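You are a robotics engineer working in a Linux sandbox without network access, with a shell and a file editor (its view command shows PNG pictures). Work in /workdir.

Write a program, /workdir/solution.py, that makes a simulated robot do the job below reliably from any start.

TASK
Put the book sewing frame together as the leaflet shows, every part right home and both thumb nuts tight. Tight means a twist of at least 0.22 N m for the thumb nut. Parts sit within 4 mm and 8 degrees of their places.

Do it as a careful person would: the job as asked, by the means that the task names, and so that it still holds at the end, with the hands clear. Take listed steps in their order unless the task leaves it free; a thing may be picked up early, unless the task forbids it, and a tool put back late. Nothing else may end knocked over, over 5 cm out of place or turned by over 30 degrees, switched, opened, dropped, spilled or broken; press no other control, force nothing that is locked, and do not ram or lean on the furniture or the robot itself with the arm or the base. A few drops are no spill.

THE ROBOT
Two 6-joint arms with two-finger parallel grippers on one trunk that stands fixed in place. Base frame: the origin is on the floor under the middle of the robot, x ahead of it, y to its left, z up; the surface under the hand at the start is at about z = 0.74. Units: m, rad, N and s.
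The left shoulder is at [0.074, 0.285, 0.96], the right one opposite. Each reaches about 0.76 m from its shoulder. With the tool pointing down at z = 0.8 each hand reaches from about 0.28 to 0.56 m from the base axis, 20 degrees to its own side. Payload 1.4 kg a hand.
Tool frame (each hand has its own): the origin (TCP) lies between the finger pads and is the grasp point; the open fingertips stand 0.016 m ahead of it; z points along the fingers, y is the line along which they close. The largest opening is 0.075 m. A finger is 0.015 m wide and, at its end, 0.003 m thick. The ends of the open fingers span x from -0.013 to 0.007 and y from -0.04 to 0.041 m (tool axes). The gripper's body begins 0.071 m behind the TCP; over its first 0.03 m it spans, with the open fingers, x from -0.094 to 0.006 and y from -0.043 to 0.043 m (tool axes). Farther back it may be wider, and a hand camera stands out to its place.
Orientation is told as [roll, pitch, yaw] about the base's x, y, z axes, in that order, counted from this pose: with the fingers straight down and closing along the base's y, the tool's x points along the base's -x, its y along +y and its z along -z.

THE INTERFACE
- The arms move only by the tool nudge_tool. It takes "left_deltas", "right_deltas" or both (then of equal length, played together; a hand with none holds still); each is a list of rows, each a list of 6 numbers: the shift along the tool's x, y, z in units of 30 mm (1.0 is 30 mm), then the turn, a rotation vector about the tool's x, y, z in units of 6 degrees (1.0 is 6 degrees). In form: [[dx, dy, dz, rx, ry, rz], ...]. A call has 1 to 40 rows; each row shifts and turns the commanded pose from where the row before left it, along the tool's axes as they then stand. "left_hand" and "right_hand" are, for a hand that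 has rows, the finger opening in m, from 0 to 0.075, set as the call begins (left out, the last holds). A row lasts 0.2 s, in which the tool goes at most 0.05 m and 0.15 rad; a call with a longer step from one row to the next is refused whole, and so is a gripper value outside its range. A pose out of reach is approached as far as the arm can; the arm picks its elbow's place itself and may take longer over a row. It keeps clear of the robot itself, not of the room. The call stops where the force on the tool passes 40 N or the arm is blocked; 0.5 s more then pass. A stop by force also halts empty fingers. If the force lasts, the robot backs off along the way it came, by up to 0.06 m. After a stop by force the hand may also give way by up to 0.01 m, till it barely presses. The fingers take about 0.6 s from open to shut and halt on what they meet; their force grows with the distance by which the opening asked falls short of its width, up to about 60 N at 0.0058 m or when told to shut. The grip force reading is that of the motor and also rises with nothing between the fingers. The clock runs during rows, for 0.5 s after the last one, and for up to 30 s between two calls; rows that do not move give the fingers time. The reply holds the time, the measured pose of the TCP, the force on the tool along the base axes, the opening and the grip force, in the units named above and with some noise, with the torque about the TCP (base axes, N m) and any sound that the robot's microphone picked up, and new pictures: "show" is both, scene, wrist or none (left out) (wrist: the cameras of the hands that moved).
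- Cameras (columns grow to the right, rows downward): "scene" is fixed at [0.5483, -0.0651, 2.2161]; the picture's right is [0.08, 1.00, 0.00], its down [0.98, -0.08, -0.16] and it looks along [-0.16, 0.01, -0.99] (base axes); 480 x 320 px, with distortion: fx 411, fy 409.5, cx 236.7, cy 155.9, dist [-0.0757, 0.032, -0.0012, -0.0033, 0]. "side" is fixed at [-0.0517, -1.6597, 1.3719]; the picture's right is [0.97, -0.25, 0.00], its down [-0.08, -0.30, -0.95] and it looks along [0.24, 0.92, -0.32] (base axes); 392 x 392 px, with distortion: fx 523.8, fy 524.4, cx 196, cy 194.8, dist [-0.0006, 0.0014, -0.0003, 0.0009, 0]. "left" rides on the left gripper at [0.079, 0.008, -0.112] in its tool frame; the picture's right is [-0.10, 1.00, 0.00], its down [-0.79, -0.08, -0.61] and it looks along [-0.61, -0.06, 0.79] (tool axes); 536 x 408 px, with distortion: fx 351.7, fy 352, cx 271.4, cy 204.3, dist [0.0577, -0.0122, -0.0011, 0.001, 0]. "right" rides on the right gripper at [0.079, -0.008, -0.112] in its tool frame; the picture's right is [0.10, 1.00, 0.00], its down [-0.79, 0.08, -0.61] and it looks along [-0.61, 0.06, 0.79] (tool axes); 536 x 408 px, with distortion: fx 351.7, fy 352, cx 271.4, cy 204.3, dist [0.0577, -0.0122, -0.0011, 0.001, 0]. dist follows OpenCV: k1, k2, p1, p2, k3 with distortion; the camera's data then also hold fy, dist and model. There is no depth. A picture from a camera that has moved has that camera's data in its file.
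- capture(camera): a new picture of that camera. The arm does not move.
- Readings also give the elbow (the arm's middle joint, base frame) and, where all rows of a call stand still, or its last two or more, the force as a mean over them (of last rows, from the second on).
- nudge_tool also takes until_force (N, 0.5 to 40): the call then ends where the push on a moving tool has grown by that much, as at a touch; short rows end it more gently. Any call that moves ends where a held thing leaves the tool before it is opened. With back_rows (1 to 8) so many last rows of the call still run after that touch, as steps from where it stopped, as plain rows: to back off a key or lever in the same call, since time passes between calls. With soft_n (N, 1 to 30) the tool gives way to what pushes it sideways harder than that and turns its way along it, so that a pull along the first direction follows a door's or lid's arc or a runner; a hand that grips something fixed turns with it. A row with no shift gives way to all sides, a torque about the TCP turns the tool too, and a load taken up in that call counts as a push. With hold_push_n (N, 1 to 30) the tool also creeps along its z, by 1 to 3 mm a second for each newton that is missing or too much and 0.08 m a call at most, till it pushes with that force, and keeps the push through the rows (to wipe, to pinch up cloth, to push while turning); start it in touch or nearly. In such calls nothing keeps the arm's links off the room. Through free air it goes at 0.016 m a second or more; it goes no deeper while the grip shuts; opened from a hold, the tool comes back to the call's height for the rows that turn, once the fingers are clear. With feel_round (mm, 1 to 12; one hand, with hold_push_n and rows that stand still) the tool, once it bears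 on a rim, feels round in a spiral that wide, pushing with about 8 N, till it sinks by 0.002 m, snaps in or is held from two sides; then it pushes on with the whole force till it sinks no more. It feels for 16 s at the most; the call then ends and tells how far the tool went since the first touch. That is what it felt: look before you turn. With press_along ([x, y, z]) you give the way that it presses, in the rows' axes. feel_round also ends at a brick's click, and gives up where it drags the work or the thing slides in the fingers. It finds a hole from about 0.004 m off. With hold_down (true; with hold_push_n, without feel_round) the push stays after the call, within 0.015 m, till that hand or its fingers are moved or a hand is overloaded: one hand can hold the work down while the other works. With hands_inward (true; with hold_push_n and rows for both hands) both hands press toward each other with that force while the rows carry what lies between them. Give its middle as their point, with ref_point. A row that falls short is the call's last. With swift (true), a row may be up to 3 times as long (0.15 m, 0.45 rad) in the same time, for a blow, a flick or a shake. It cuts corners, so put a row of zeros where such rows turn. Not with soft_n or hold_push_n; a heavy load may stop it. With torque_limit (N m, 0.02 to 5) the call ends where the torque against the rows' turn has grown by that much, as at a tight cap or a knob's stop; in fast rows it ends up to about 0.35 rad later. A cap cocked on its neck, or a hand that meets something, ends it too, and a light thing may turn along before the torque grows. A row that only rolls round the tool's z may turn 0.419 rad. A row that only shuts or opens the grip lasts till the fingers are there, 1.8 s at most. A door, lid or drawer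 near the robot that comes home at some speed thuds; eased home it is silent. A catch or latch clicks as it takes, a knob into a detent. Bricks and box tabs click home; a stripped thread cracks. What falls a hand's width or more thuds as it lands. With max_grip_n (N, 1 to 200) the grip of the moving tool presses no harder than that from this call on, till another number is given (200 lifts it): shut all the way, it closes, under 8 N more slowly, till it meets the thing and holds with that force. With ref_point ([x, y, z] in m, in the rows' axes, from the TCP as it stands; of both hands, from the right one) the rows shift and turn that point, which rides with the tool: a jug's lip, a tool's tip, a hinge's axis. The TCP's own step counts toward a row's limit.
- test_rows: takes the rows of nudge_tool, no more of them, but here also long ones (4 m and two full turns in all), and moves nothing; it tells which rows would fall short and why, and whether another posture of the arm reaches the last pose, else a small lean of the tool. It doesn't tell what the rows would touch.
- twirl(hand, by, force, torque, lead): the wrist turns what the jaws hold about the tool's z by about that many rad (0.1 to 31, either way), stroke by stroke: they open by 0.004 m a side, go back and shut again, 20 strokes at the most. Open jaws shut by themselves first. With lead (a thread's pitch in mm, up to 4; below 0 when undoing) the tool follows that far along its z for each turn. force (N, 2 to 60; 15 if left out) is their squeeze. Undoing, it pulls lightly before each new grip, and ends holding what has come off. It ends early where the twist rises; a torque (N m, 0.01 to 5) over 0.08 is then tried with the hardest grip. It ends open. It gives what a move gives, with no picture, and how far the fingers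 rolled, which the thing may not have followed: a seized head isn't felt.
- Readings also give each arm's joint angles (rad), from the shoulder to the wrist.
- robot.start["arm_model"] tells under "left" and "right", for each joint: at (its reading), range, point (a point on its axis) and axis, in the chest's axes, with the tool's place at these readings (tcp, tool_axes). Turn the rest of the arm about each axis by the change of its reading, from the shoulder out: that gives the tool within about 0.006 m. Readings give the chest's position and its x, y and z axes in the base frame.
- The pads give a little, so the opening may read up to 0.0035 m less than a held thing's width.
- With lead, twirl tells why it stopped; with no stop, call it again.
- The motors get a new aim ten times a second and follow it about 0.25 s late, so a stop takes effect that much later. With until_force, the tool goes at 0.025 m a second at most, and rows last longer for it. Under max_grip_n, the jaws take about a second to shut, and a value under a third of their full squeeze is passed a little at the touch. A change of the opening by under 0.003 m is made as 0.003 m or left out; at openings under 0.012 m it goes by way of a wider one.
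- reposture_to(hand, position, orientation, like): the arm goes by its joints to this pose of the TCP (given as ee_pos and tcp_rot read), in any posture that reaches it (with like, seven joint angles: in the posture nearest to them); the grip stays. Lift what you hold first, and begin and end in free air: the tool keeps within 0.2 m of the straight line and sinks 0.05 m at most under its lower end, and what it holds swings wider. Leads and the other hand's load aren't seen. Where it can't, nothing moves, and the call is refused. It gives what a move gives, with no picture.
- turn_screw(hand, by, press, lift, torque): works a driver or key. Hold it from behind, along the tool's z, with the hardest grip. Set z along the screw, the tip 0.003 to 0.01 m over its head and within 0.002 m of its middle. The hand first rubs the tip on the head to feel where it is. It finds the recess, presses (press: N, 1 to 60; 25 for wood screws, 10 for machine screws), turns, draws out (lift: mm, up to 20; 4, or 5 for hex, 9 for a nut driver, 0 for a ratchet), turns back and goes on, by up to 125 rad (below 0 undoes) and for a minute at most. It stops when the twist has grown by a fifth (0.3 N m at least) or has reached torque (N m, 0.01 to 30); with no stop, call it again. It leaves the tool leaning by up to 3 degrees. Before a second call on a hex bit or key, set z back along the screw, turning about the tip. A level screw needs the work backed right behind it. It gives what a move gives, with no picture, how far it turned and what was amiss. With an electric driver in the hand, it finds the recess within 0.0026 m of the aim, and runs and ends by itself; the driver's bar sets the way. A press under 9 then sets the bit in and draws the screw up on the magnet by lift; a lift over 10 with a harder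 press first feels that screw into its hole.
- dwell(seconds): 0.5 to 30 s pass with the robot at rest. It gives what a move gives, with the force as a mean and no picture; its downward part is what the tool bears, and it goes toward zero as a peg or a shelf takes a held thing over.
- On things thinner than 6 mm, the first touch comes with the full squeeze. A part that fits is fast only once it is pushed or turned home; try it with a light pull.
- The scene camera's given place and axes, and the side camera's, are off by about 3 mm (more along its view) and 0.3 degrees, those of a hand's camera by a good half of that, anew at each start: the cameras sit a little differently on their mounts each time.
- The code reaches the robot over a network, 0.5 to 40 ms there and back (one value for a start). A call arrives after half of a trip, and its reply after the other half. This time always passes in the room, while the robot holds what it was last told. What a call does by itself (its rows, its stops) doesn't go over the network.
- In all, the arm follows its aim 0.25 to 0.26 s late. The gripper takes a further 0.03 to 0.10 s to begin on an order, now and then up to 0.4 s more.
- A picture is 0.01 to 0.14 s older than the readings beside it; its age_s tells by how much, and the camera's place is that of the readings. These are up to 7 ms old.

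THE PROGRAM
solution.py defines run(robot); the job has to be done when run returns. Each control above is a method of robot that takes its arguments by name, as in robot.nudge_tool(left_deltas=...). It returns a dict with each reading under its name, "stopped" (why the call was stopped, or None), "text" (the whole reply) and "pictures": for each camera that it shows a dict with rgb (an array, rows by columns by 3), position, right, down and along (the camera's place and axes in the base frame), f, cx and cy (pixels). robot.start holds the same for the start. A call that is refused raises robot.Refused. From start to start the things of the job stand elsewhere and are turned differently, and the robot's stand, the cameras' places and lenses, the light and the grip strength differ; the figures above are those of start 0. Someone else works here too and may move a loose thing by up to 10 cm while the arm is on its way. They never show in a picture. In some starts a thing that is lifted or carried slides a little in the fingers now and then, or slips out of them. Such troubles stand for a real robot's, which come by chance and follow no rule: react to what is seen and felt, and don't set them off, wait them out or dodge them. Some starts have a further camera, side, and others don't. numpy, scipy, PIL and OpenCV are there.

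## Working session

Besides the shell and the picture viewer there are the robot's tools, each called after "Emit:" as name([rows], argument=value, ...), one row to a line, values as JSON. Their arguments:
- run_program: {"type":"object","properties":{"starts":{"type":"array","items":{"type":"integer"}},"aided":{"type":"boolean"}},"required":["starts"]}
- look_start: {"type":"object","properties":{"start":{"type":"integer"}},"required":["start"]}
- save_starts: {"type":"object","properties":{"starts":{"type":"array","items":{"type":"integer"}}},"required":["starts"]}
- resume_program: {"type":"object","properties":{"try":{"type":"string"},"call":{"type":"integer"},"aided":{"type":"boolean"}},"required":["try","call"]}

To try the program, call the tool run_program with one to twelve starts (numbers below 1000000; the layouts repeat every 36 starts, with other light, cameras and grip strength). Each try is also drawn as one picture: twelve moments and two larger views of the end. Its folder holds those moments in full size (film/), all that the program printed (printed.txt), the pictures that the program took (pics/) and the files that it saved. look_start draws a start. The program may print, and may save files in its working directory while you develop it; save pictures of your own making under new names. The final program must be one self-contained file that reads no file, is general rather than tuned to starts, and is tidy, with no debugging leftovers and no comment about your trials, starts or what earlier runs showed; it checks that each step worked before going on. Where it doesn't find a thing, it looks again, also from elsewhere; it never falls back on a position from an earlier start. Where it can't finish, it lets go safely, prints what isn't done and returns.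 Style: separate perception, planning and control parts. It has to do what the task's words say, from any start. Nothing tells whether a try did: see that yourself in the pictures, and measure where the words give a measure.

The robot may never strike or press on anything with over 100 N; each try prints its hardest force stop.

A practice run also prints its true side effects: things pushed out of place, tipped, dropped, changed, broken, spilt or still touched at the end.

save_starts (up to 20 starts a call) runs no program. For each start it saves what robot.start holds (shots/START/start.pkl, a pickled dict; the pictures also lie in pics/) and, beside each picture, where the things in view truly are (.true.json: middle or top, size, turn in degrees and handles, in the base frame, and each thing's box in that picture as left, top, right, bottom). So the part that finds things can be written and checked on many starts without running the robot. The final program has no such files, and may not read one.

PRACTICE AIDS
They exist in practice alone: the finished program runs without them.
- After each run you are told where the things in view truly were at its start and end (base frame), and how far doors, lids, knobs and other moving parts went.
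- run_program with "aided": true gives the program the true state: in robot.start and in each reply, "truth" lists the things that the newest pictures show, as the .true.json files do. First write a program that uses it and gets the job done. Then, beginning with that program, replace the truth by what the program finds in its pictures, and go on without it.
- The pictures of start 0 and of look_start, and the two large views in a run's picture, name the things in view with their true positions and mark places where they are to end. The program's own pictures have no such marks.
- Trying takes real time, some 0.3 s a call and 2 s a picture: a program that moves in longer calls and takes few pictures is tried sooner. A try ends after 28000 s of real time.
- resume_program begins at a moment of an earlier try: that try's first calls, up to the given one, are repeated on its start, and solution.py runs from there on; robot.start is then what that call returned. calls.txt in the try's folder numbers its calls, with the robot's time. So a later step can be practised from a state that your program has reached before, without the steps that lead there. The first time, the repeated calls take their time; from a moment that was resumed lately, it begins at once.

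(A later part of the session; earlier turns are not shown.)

```bash
cd /workdir; wc -l src/*.py dev/*.py; cat src/a_basics.py src/b_shapes.py src/c_parts.py
```

```text
   155 src/a_basics.py
   163 src/b_shapes.py
   148 src/c_parts.py
   151 src/d_vision.py
   159 src/e_world.py
   110 src/f_eyes.py
   306 src/g_bench.py
   234 src/h_plan.py
   138 src/i_plan.py
   176 src/k_arm.py
    45 src/l_fitting.py
   261 src/m_hands.py
   215 src/p_job.py
    26 dev/c1.py
    32 dev/c2.py
    53 dev/dbg.py
     9 dev/e1.py
    18 dev/e10r.py
    17 dev/e11r.py
    19 dev/e12r.py
    28 dev/e13r.py
    22 dev/e14r.py
    17 dev/e15.py
    15 dev/e2.py
    23 dev/e3.py
    28 dev/e4.py
    14 dev/e5.py
    14 dev/e6.py
    70 dev/e7.py
    11 dev/e7r.py
    34 dev/e8r.py
    25 dev/e9r.py
     4 dev/ed.py
    30 dev/g1.py
    34 dev/g2.py
    16 dev/g3.py
    43 dev/g4.py
    50 dev/g5.py
    15 dev/lay.py
    72 dev/lib0.py
    60 dev/mock.py
    15 dev/mont.py
    15 dev/p6.py
     7 dev/t1.py
    14 dev/t2.py
    29 dev/t3.py
    19 dev/t4.py
     9 dev/t5.py
    18 dev/t6.py
    21 dev/t7.py
    15 dev/t8.py
    56 dev/vis0.py
  3278 total
"""Puts the book sewing frame together: anchors, uprights, collars, crossbar, thumb nuts, hangers.

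Units are m, rad and N. A pose is a 4 x 4 matrix, and a twist is a shift followed by a rotation vector. Most of the
geometry also takes arrays of poses or postures.
"""
import functools
import itertools
import math
from collections import namedtuple

import cv2
import numpy as np
from scipy.ndimage import gaussian_filter1d, minimum_filter1d
from scipy.spatial.transform import Rotation

# ======================================================================================================
# Geometry
# ======================================================================================================

MM = 0.001
DEG = math.pi / 180
X, Y, Z = np.eye(3)
SIDES = {"left": 1, "right": -1}


class Setback(Exception):
    """A step did not work out."""


class Awkward(Setback):
    """A part has to be laid down and taken anew."""


class Missing(Setback):
    """A thing does not show where it should be."""

    def __init__(self, thing):
        super().__init__(f"the {thing.name} is not where it was")
        self.thing = thing


def norm(v):
    return np.linalg.norm(v, axis=-1)


def unit(v):
    v = np.asarray(v, float)
    return v / np.maximum(norm(v), 1e-12)[..., None]


def rot_about(axis, angle):
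    a, b = (axis + 1) % 3, (axis + 2) % 3
    out = np.zeros(np.shape(angle) + (3, 3))
    out[..., axis, axis] = 1
    out[..., a, a] = out[..., b, b] = np.cos(angle)
    out[..., a, b], out[..., b, a] = -np.sin(angle), np.sin(angle)
    return out


rot_x, rot_y, rot_z = (functools.partial(rot_about, axis) for axis in range(3))


def rot(vector):
    return cv2.Rodrigues(np.array(vector, float))[0]


def rot_vector(matrix):
    skew = np.array([matrix[2, 1] - matrix[1, 2], matrix[0, 2] - matrix[2, 0], matrix[1, 0] - matrix[0, 1]]) / 2
    sine, cosine = math.sqrt(skew @ skew), (matrix[0, 0] + matrix[1, 1] + matrix[2, 2] - 1) / 2
    if cosine < -0.99:
        return Rotation.from_matrix(matrix[:3, :3]).as_rotvec()
    return skew if sine < 1e-9 else skew * math.atan2(sine, cosine) / sine


def pose(place=(0, 0, 0), axes=np.eye(3)):
    out = np.zeros(max(np.shape(place)[:-1], np.shape(axes)[:-2], key=len) + (4, 4))
    out[..., :3, :3], out[..., :3, 3], out[..., 3, 3] = axes, place, 1
    return out


def inverse(t):
    axes = t[..., :3, :3].swapaxes(-1, -2)
    return pose(-(axes @ t[..., :3, 3:])[..., 0], axes)


def apply(t, points):
    return np.asarray(points) @ t[..., :3, :3].swapaxes(-1, -2) + (t[..., :3, 3] if np.ndim(points) == 1 else t[..., None, :3, 3])


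def from_twist(twist):
    return pose(twist[:3], rot(twist[3:6]))


def twist_between(a, b):
    """The twist, in the axes of a, that takes pose a to pose b."""
    step = inverse(a) @ b
    return np.concatenate([step[:3, 3], rot_vector(step)])


def heading(t):
    return math.atan2(t[1, 0], t[0, 0])


def turned_about(point, axes):
    return pose(point - axes @ point, axes)


# ------------------------------------------------------------------------------------------------------
# The arms. Joints: base yaw, shoulder, elbow, wrist pitch, wrist yaw, roll.
# ------------------------------------------------------------------------------------------------------

LINKS = np.array([[0.02, 0, 0], [0, 0, 0.264], [-0.06, 0, 0.245], [0, 0, 0.074], [0, 0, 0], [0.044, 0, 0.1663]])
JOINT_AXES = (2, 1, 1, 1, 0, 2)
FINGERS_DOWN = np.diag([-1.0, 1.0, -1.0])


class Kinematics:
    def __init__(self, base):
        self.base = np.asarray(base, float)

    def frames(self, q):
        """The places of the six joints and the TCP, and the axes of the link behind each joint."""
        places, axes, turn = [self.base], [], np.eye(3)
        for k, (axis, link) in enumerate(zip(JOINT_AXES, LINKS)):
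            turn = turn @ rot_about(axis, q[..., k])
            axes.append(turn)
            places.append(places[-1] + turn @ link)
        return places, axes

    def tool(self, q):
        places, axes = self.frames(q)
        return pose(places[-1], axes[-1])

    def jacobian(self, q):
        places, axes = self.frames(q)
        lines = np.array([a[:, k] for a, k in zip(axes, JOINT_AXES)])
        return np.vstack([np.cross(lines, places[-1] - np.array(places[:-1])).T, lines.T])

    def joints(self, tool):
        """The joint angles for a tool pose, with NaN where the arm is too short."""
        x, y, z = np.moveaxis(apply(tool, -LINKS[5]) - self.base, -1, 0)
        yaw = np.arctan2(y, x)
        m = rot_z(-yaw) @ tool[..., :3, :3]
        pitch = np.arctan2(m[..., 0, 2], m[..., 2, 2]) % (2 * math.pi)
        out = np.hypot(x, y) - LINKS[0, 0] - LINKS[3, 2] * np.sin(pitch)
        up = z - LINKS[3, 2] * np.cos(pitch)
        upper, fore = LINKS[1, 2], norm(LINKS[2])
        cosine = (out * out + up * up - upper * upper - fore * fore) / (2 * upper * fore)
        bend = np.arccos(np.where(abs(cosine) <= 1, cosine, np.nan))
        shoulder = np.arctan2(out, up) - np.arctan2(fore * np.sin(bend), upper + fore * cosine)
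        elbow = bend + math.atan2(-LINKS[2, 0], LINKS[2, 2])
        return np.stack([yaw, shoulder, elbow, pitch - shoulder - elbow, np.arcsin(np.clip(-m[..., 1, 2], -1, 1)),
                         np.arctan2(m[..., 1, 0], m[..., 1, 1])], -1)


# ------------------------------------------------------------------------------------------------------
# Shapes: solids for clearance and occlusion, edges for matching against pictures
# ------------------------------------------------------------------------------------------------------

# For each kind of edge: how log(red, green, blue) falls when it is crossed from the inside out (ANY takes every
# contrast), and how vague its place is.
WOOD, WALNUT, HOLE, BRASS, TEAL, RED, BLACK, GLEAM, ANY = range(9)
CONTRASTS = np.array([[1, -1, 0], [1, -1, 0], [0.33, 0.33, 0.33], [0.5, 0.5, -1], [-1, 0, 1], [1, -1, 0],
                      [0, -1, 0], [0, 0, 1], [0, 0, 0]], np.float32)
VAGUENESS = np.array([0.3, 0.3, 0.2, 0.3, 0.25, 0.25, 0.3, 0.9, 0.35]) * MM

Solid = namedtuple("Solid", "centre half round")
Edges = namedtuple("Edges", "points tangents outward kinds")


def spaced(length, step):
    count = max(1, round(length / step))
    return ((np.arange(count) + 0.5) / count - 0.5) * length * 0.9


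class Shape:
    """Boxes and upright cylinders, given in mm. The patch is the part of the surface that has the main colour."""

    def __init__(self, kind, step):
        self.kind, self.step = kind, step * MM
        self.solids, self.holes = [], []
        self.corners = np.zeros((0, 15))
        self.rods = np.zeros((0, 5))
        self.surface = np.zeros((0, 3))
        self.patch = np.zeros((0, 3))

    def _edge(self, point, tangent, first, second, kind, bevel=0.0, crease=False):
        """One sample of the edge between two faces with the given normals."""
        row = np.concatenate([point - bevel * (first + second), tangent, first, second, [kind, bevel, crease]])
        self.corners = np.vstack([self.corners, row])
        if kind != HOLE:
            self.surface = np.vstack([self.surface, point])
        if kind == self.kind:
            self.patch = np.vstack([self.patch, point])

    def box(self, centre, size, kind=None, bevel=0.0, creases=True):
        centre, half = np.array(centre) * MM, np.array(size) * MM / 2
        self.solids.append(Solid(centre, half, False))
        for along, a, b in ((X, Y, Z), (Y, Z, X), (Z, X, Y)):
            for sign_a, sign_b, t in itertools.product((1, -1), (1, -1), spaced(2 * half @ along, self.step)):
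                first, second = sign_a * a, sign_b * b
                self._edge(centre + half * (first + second) + t * along, along, first, second,
                           self.kind if kind is None else kind, bevel * MM, creases)
        return self

    def cylinder(self, diameter, low, high, kind=None, bevel=0.0, ends=(-1, 1)):
        kind = self.kind if kind is None else kind
        radius, centre, half = diameter * MM / 2, Z * (low + high) * MM / 2, (high - low) * MM / 2
        self.solids.append(Solid(centre, np.array([radius, radius, half]), True))
        for end, out in itertools.product(ends, self._spokes(radius)):
            self._edge(centre + radius * out + end * half * Z, np.cross(Z, out), out, end * Z, kind, bevel * MM)
        for t in spaced(2 * (half - bevel * MM), self.step):
            self.rods = np.vstack([self.rods, [*(centre + t * Z), radius, kind]])
            self.surface = np.vstack([self.surface, centre + t * Z + radius * np.array([X, -X, Y, -Y])])
        return self

    def gleam(self, width, low, high):
        """The bright streak along a steel rod."""
        for t in spaced((high - low) * MM, self.step):
            self.rods = np.vstack([self.rods, [0, 0, (low + high) * MM / 2 + t, width * MM / 2, GLEAM]])
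        return self

    def knob(self, diameter, height, lobes, wave):
        """A cylinder with a wavy rim."""
        radius, half, count = diameter * MM / 2, height * MM / 2, 6 * lobes
        self.solids.append(Solid(half * Z, np.array([(1 - wave) * radius] * 2 + [half]), True))
        angles = 2 * math.pi * np.arange(count) / count
        rim = np.array([rot_z(a) @ X * radius * (1 + wave * math.cos(lobes * a)) for a in angles])
        sides = unit(np.roll(rim, -1, 0) - rim)
        for point, before, after in zip(rim, np.roll(sides, 1, 0), sides):
            along = unit(before + after)
            for end in (-1, 1):
                self._edge(point + (1 + end) * half * Z, along, np.cross(along, Z), end * Z, self.kind, 0.8 * MM)
            for t in spaced(2 * half, self.step):
                self._edge(point + (half + t) * Z, Z, np.cross(before, Z), np.cross(after, Z), self.kind)
        return self

    def window(self, level, length, height, thickness, kind):
        """An opening through a plate that stands in the x-z plane."""
        for along, out, size, depth in ((X, Z, length, height), (Z, X, height, length)):
            for sign, face, t in itertools.product((1, -1), (Y, -Y), spaced(0.6 * size * MM, self.step)):
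                point = t * along + (level * Z + sign * out * depth / 2 + face * thickness / 2) * MM
                self._edge(point, along, face, -sign * out, kind)
                self.corners[-1, 14] = -1
        return self

    def round_hole(self, centre, diameter, face=Z):
        radius, first = diameter * MM / 2, len(self.corners)
        for out in self._spokes(radius):
            self._edge(np.array(centre) * MM + radius * out, np.cross(Z, out), face, -out, HOLE)
        self.holes.append(self.corners[first:, :3])
        return self

    def square_hole(self, centre, length, width, face=Z):
        across, first = np.cross(face, X), len(self.corners)
        for along, out, size, depth in ((X, across, length, width), (across, X, width, length)):
            for sign, t in itertools.product((1, -1), spaced(0.85 * size * MM, min(self.step, 3 * MM))):
                point = np.array(centre) * MM + t * along + sign * out * depth * MM / 2
                self._edge(point, along, face, -sign * out, HOLE)
        self.holes.append(self.corners[first:, :3])
        return self

    def middle(self):
        return (self.surface.min(0) + self.surface.max(0)) / 2

    def radius(self):
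        return norm(self.surface - self.middle).max() + 0.01

    def _spokes(self, radius):
        count = max(12, round(2 * math.pi * radius / self.step))
        return [rot_z(2 * math.pi * k / count) @ X for k in range(count)]

    def edges(self, eye):
        """The edge samples that face an eye at this place."""
        c = self.corners
        core, tangent, first, second = c[:, 0:3], c[:, 3:6], c[:, 6:9], c[:, 9:12]
        kind, bevel, crease = c[:, 12].astype(int), c[:, 13:14], c[:, 14] > 0
        sight = unit(eye - core)
        a, b = (sight * first).sum(1), (sight * second).sum(1)
        out = unit(np.cross(tangent, sight))
        out *= np.sign((out * (first + second)).sum(1))[:, None]
        rim = (kind == HOLE) & (a > 0.15)
        outline = (kind != HOLE) & (a * b < 0) & ((c[:, 14] >= 0) | (abs(a) > 0.55))
        inner = (kind != HOLE) & crease & (np.minimum(a, b) > 0.2)
        points = core + bevel * np.where(inner[:, None], unit(first + second), out)
        out[rim] = second[rim]
        keep = rim | outline | inner
        found = [(points[keep], tangent[keep], out[keep], np.where(inner, ANY, kind)[keep])]
        if len(self.rods):
            centre, radius = self.rods[:, :3], self.rods[:, 3:4]
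            level = (eye - centre) * [1, 1, 0]
            near = np.minimum(radius / np.maximum(norm(level), 1e-6)[:, None], 1)
            centre = centre + 4.5 * MM * unit(eye - centre) / norm(unit(eye - centre)[:, :2]).clip(0.3)[:, None] * (self.rods[:, 4:] == GLEAM)
            for sign in (1, -1):
                out = near * unit(level) + sign * np.sqrt(1 - near ** 2) * np.cross(Z, unit(level))
                found.append((centre + radius * out, np.tile(Z, (len(out), 1)), out, self.rods[:, 4].astype(int)))
        return Edges(*(np.concatenate(column) for column in zip(*found)))

    def hides(self, eye, points, grow):
        """Which of the points lie in or behind the shape, grown by a margin."""
        hidden = np.zeros(len(points), bool)
        sight = points - eye
        sight = np.where(abs(sight) < 1e-9, 1e-9, sight)
        for centre, half, is_round in self.solids:
            origin, half = eye - centre, half + grow
            a, b = (-half - origin) / sight, (half - origin) / sight
            enter, leave = np.minimum(a, b).max(1), np.maximum(a, b).min(1)
            if is_round:
                square = (sight[:, :2] ** 2).sum(1)
                middle = -(sight[:, :2] @ origin[:2]) / square
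                chord = np.sqrt(np.maximum(middle ** 2 - (origin[:2] @ origin[:2] - half[0] ** 2) / square, 0))
                enter, leave = np.maximum(enter, middle - chord), np.minimum(leave, middle + chord)
            hidden |= np.maximum(enter, 0) < np.minimum(leave, 1)
        return hidden


# ------------------------------------------------------------------------------------------------------
# The kit. Each part's frame lies at the middle of its lower end, z up as it sits in the finished frame.
# ------------------------------------------------------------------------------------------------------

POSTS = (-132, 132)
TAPES = (-81, -27, 27, 81)
SLOT_LINE = -40


def bed_shape(holes=True):
    shape = Shape(WOOD, 6).box((0, 0, 13), (320, 150, 26))
    for x in POSTS + TAPES if holes else ():
        shape.square_hole((x, SLOT_LINE, 26), *((17, 17) if x in POSTS else (29.4, 5.2)))
    return shape


def stand_shape(outer=0):
    """A stand in one of its two mirrored forms, or without holes while that is not known."""
    shape = Shape(WALNUT, 5).box((0, 0, 14), (180, 125, 28))
    if outer:
        shape.square_hole((61.5 * outer, 37.5, 28), 17, 17)
        for x in (0, -60.5 * outer):
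            shape.square_hole((x, 37.5, 28), 15.6, 5).square_hole((x, -37.5, 28), 29.4, 5.2)
    return shape


def anchor_shape():
    shape = Shape(BRASS, 2).box((0, 0, 17), (28, 4, 34), bevel=0.5, creases=False)
    return shape.window(21, 17, 10, 4, BRASS)


def upright_shape():
    shape = Shape(WOOD, 4).box((0, 0, 9), (16, 16, 18), kind=ANY)
    shape.cylinder(27, 18, 29).cylinder(21, 31, 113, ends=()).cylinder(27, 115, 128)
    return shape.cylinder(7.8, 128, 180, kind=BLACK, bevel=1, ends=(1,)).gleam(5.6, 130, 170)


def collar_shape():
    shape = Shape(TEAL, 2.5).cylinder(30, 0, 20, bevel=1.2)
    return shape.round_hole((0, 0, 20), 8.7).round_hole((0, 0, 0), 8.7, -Z)


def crossbar_shape():
    shape = Shape(WOOD, 5).box((0, 0, 8), (304, 28, 16))
    for z, face in ((16, Z), (0, -Z)):
        for x in POSTS:
            shape.round_hole((x, 0, z), 9.6, face)
        for x in TAPES:
            shape.square_hole((x, 0, z), 15.2, 4.8, face)
    return shape


def nut_shape():
    return Shape(RED, 2.5).knob(36, 18, 8, 0.04).round_hole((0, 0, 18), 8.7).round_hole((0, 0, 0), 8.7, -Z)


def hanger_shape():
    shape = Shape(BLACK, 2).box((0, 0, 21), (14, 3.5, 42), kind=ANY, bevel=0.3, creases=False)
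    return shape.window(8.7, 9, 8.5, 3.5, ANY).cylinder(20, 42, 56, bevel=2)


def symmetries(count, height=None):
    """Turns about z, and the same upside down for a part of the given height whose ends are alike."""
    turns = pose(axes=rot_z(2 * math.pi * np.arange(count) / count))
    return turns if height is None else np.concatenate([turns, turns @ pose(height * MM * Z, rot_x(math.pi))])


# turns: how often a thing looks the same in a full turn. rests: the tilts about x (and spins about z), in degrees, at
# which it lies still. A grip closes along a line (None: any that is square to z) on one of the holds, and the pads
# can bear between two heights.
Grip = namedtuple("Grip", "line width holds low high")
Kind = namedtuple("Kind", "count shape turns symmetries rests grip")
STANDING, LYING = (0, 0), (90, 0)
KINDS = {
    "bed": Kind(1, bed_shape(holes=False), 2, symmetries(2), [STANDING], None),
    "stand": Kind(2, stand_shape(), 2, symmetries(2), [STANDING], None),
    "crossbar": Kind(1, crossbar_shape(), 2, symmetries(2, 16), [STANDING],
                     Grip(Y, 28, [(x, 0, 8) for x in (0, -20, 20, -40, 40)], 0, 16)),
    "upright": Kind(2, upright_shape(), 4, symmetries(4), [LYING, (90, 30), (90, 60), STANDING],
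                    Grip(None, 27, [(0, 0, 121)], 115, 128)),
    "collar": Kind(2, collar_shape(), 16, symmetries(16, 20), [STANDING, LYING], Grip(None, 30, [(0, 0, 10)], 0, 20)),
    "nut": Kind(2, nut_shape(), 8, symmetries(16, 18), [STANDING, LYING], Grip(None, 36, [(0, 0, 9)], 0, 18)),
    "anchor": Kind(4, anchor_shape(), 2, symmetries(2), [LYING, STANDING], Grip(X, 28, [(0, 0, 28), (0, 0, 19)], 0, 34)),
    "hanger": Kind(4, hanger_shape(), 2, symmetries(2), [(79, 0), STANDING, (180, 0)], Grip(None, 20, [(0, 0, 50)], 42, 56)),
}

# A seat's place along the slot line and above the bed's underside, how far the part slides to get there, and the
# kind of thing that takes it. The steps stand in the leaflet's order.
Seat = namedtuple("Seat", "kind x level depth base")
STEPS = [[Seat("anchor", x, 14, 12, "bed") for x in (27, 81, -27, -81)],
         [Seat("upright", x, 8, 18, "bed") for x in POSTS],
         [Seat("collar", x, 136, 52, "upright") for x in POSTS[::-1]],
         [Seat("crossbar", 0, 156, 32, "bed")],
         [Seat("nut", x, 179, 9, "upright") for x in POSTS],
         [Seat("hanger", x, 130, 42, "crossbar") for x in TAPES[::-1]]]
SEATS = [seat for step in STEPS for seat in step]
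NUT_TIGHT, NUT_TURNS = 0.164, 6 * 2 * math.pi


def seat_on_bed(seat):
    return pose(np.array([seat.x, SLOT_LINE, seat.level]) * MM)


def stand_load(outer):
    """What a stand carries at the start, and where. Its two forms mirror each other."""
    places = (("collar", 61.5, -35.6, 28), ("upright", 61.5, 37.5, 10), ("anchor", 0, -37.5, 16),
              ("anchor", -60.5, -37.5, 16))
    return [(kind, pose(np.array([outer * x, y, z]) * MM)) for kind, x, y, z in places]


# One finger in tool axes, y counted outward from its pad: two convex pieces and the outline that the camera sees.
FINGER_END = np.array([[6.5, 0, 16], [6.5, 2.8, 16], [-7.5, 0, 14], [-7.5, 2.8, 14]]) * MM
FINGER_KNEE = np.array([[6.5, 0, -12], [6.5, 7.5, -12], [-29, 0, -12], [-29, 7.5, -12]]) * MM
FINGER_ROOT = np.array([[6.7, 0, -56], [6.7, 25, -56], [-72, 0, -56], [-72, 25, -56]]) * MM
FINGER_OUTLINE = np.array([[[6.2, 2.65, 15.5], [6.3, 7.45, -11.9]], [[6.3, 7.45, -11.9], [6.6, 21.2, -45.8]],
                           [[5.0, 0.2, 16.05], [-7.5, -0.25, 13.85]], [[-7.5, -0.25, 13.85], [-45.2, 1.65, -30.7]],
                           [[5.7, 1.55, 15.75], [5.5, 1.3, 15.85]]]) * MM
WIDEST = 0.075


def hand_balls(opening):
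    """Balls (x, y, z, radius) in tool axes that stand for a hand with its camera, in groups of 14."""
    rings = [FINGER_END + t * (FINGER_KNEE - FINGER_END) for t in (0, 0.2, 0.45, 0.7)]
    rings += [FINGER_KNEE + t * (FINGER_ROOT - FINGER_KNEE) for t in (0, 0.25, 0.5, 0.75, 1)]
    finger = np.vstack([np.linspace(ring[k], ring[k + 2], 7) for ring in rings for k in (0, 1)])
    finger = np.column_stack([finger + Y * opening / 2, 0.08 * np.maximum(-finger[:, 2] - 0.012, 0)])
    reach = max(0.03, opening / 2 + 0.012)
    body = [[x, y, -0.082, 0.021] for x in np.linspace(-0.082, -0.006, 4) for y in np.linspace(-reach, reach, 7)]
    camera = [[x, 0, -0.126, 0.018] for x in np.linspace(-0.01, 0.07, 10)] + [[0.085, 0, -0.12, 0.029]]
    motors = [[-0.044, 0, z, 0.04] for z in (-0.115, -0.145, -0.175)]
    return np.vstack([finger, finger * [1, -1, 1, 1], body, camera, motors]).reshape(-1, 14, 4)


def arm_balls(kinematics, q):
    """14 balls in base axes that stand for an arm from its shoulder to its wrist."""
    places, axes = kinematics.frames(q)
    knee = places[2] + axes[2] @ [-0.06, 0, 0.03]
    centres = [places[1] + t * (places[2] - places[1]) for t in np.linspace(0.2, 1, 5)]
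    centres += [knee + t * (places[3] - knee) for t in np.linspace(0, 1, 8)]
    centres = np.stack(centres + [places[4] + axes[3] @ [-0.06, 0, 0]], -2)
    return np.concatenate([centres, np.full(centres.shape[:-1] + (1,), 0.048)], -1)


def placed_balls(tool, balls):
    centres = apply(tool, balls.reshape(-1, 4)[:, :3]).reshape(tool.shape[:-2] + balls.shape[:-1] + (3,))
    return np.concatenate([centres, np.broadcast_to(balls[..., 3:], centres.shape[:-1] + (1,))], -1)
```

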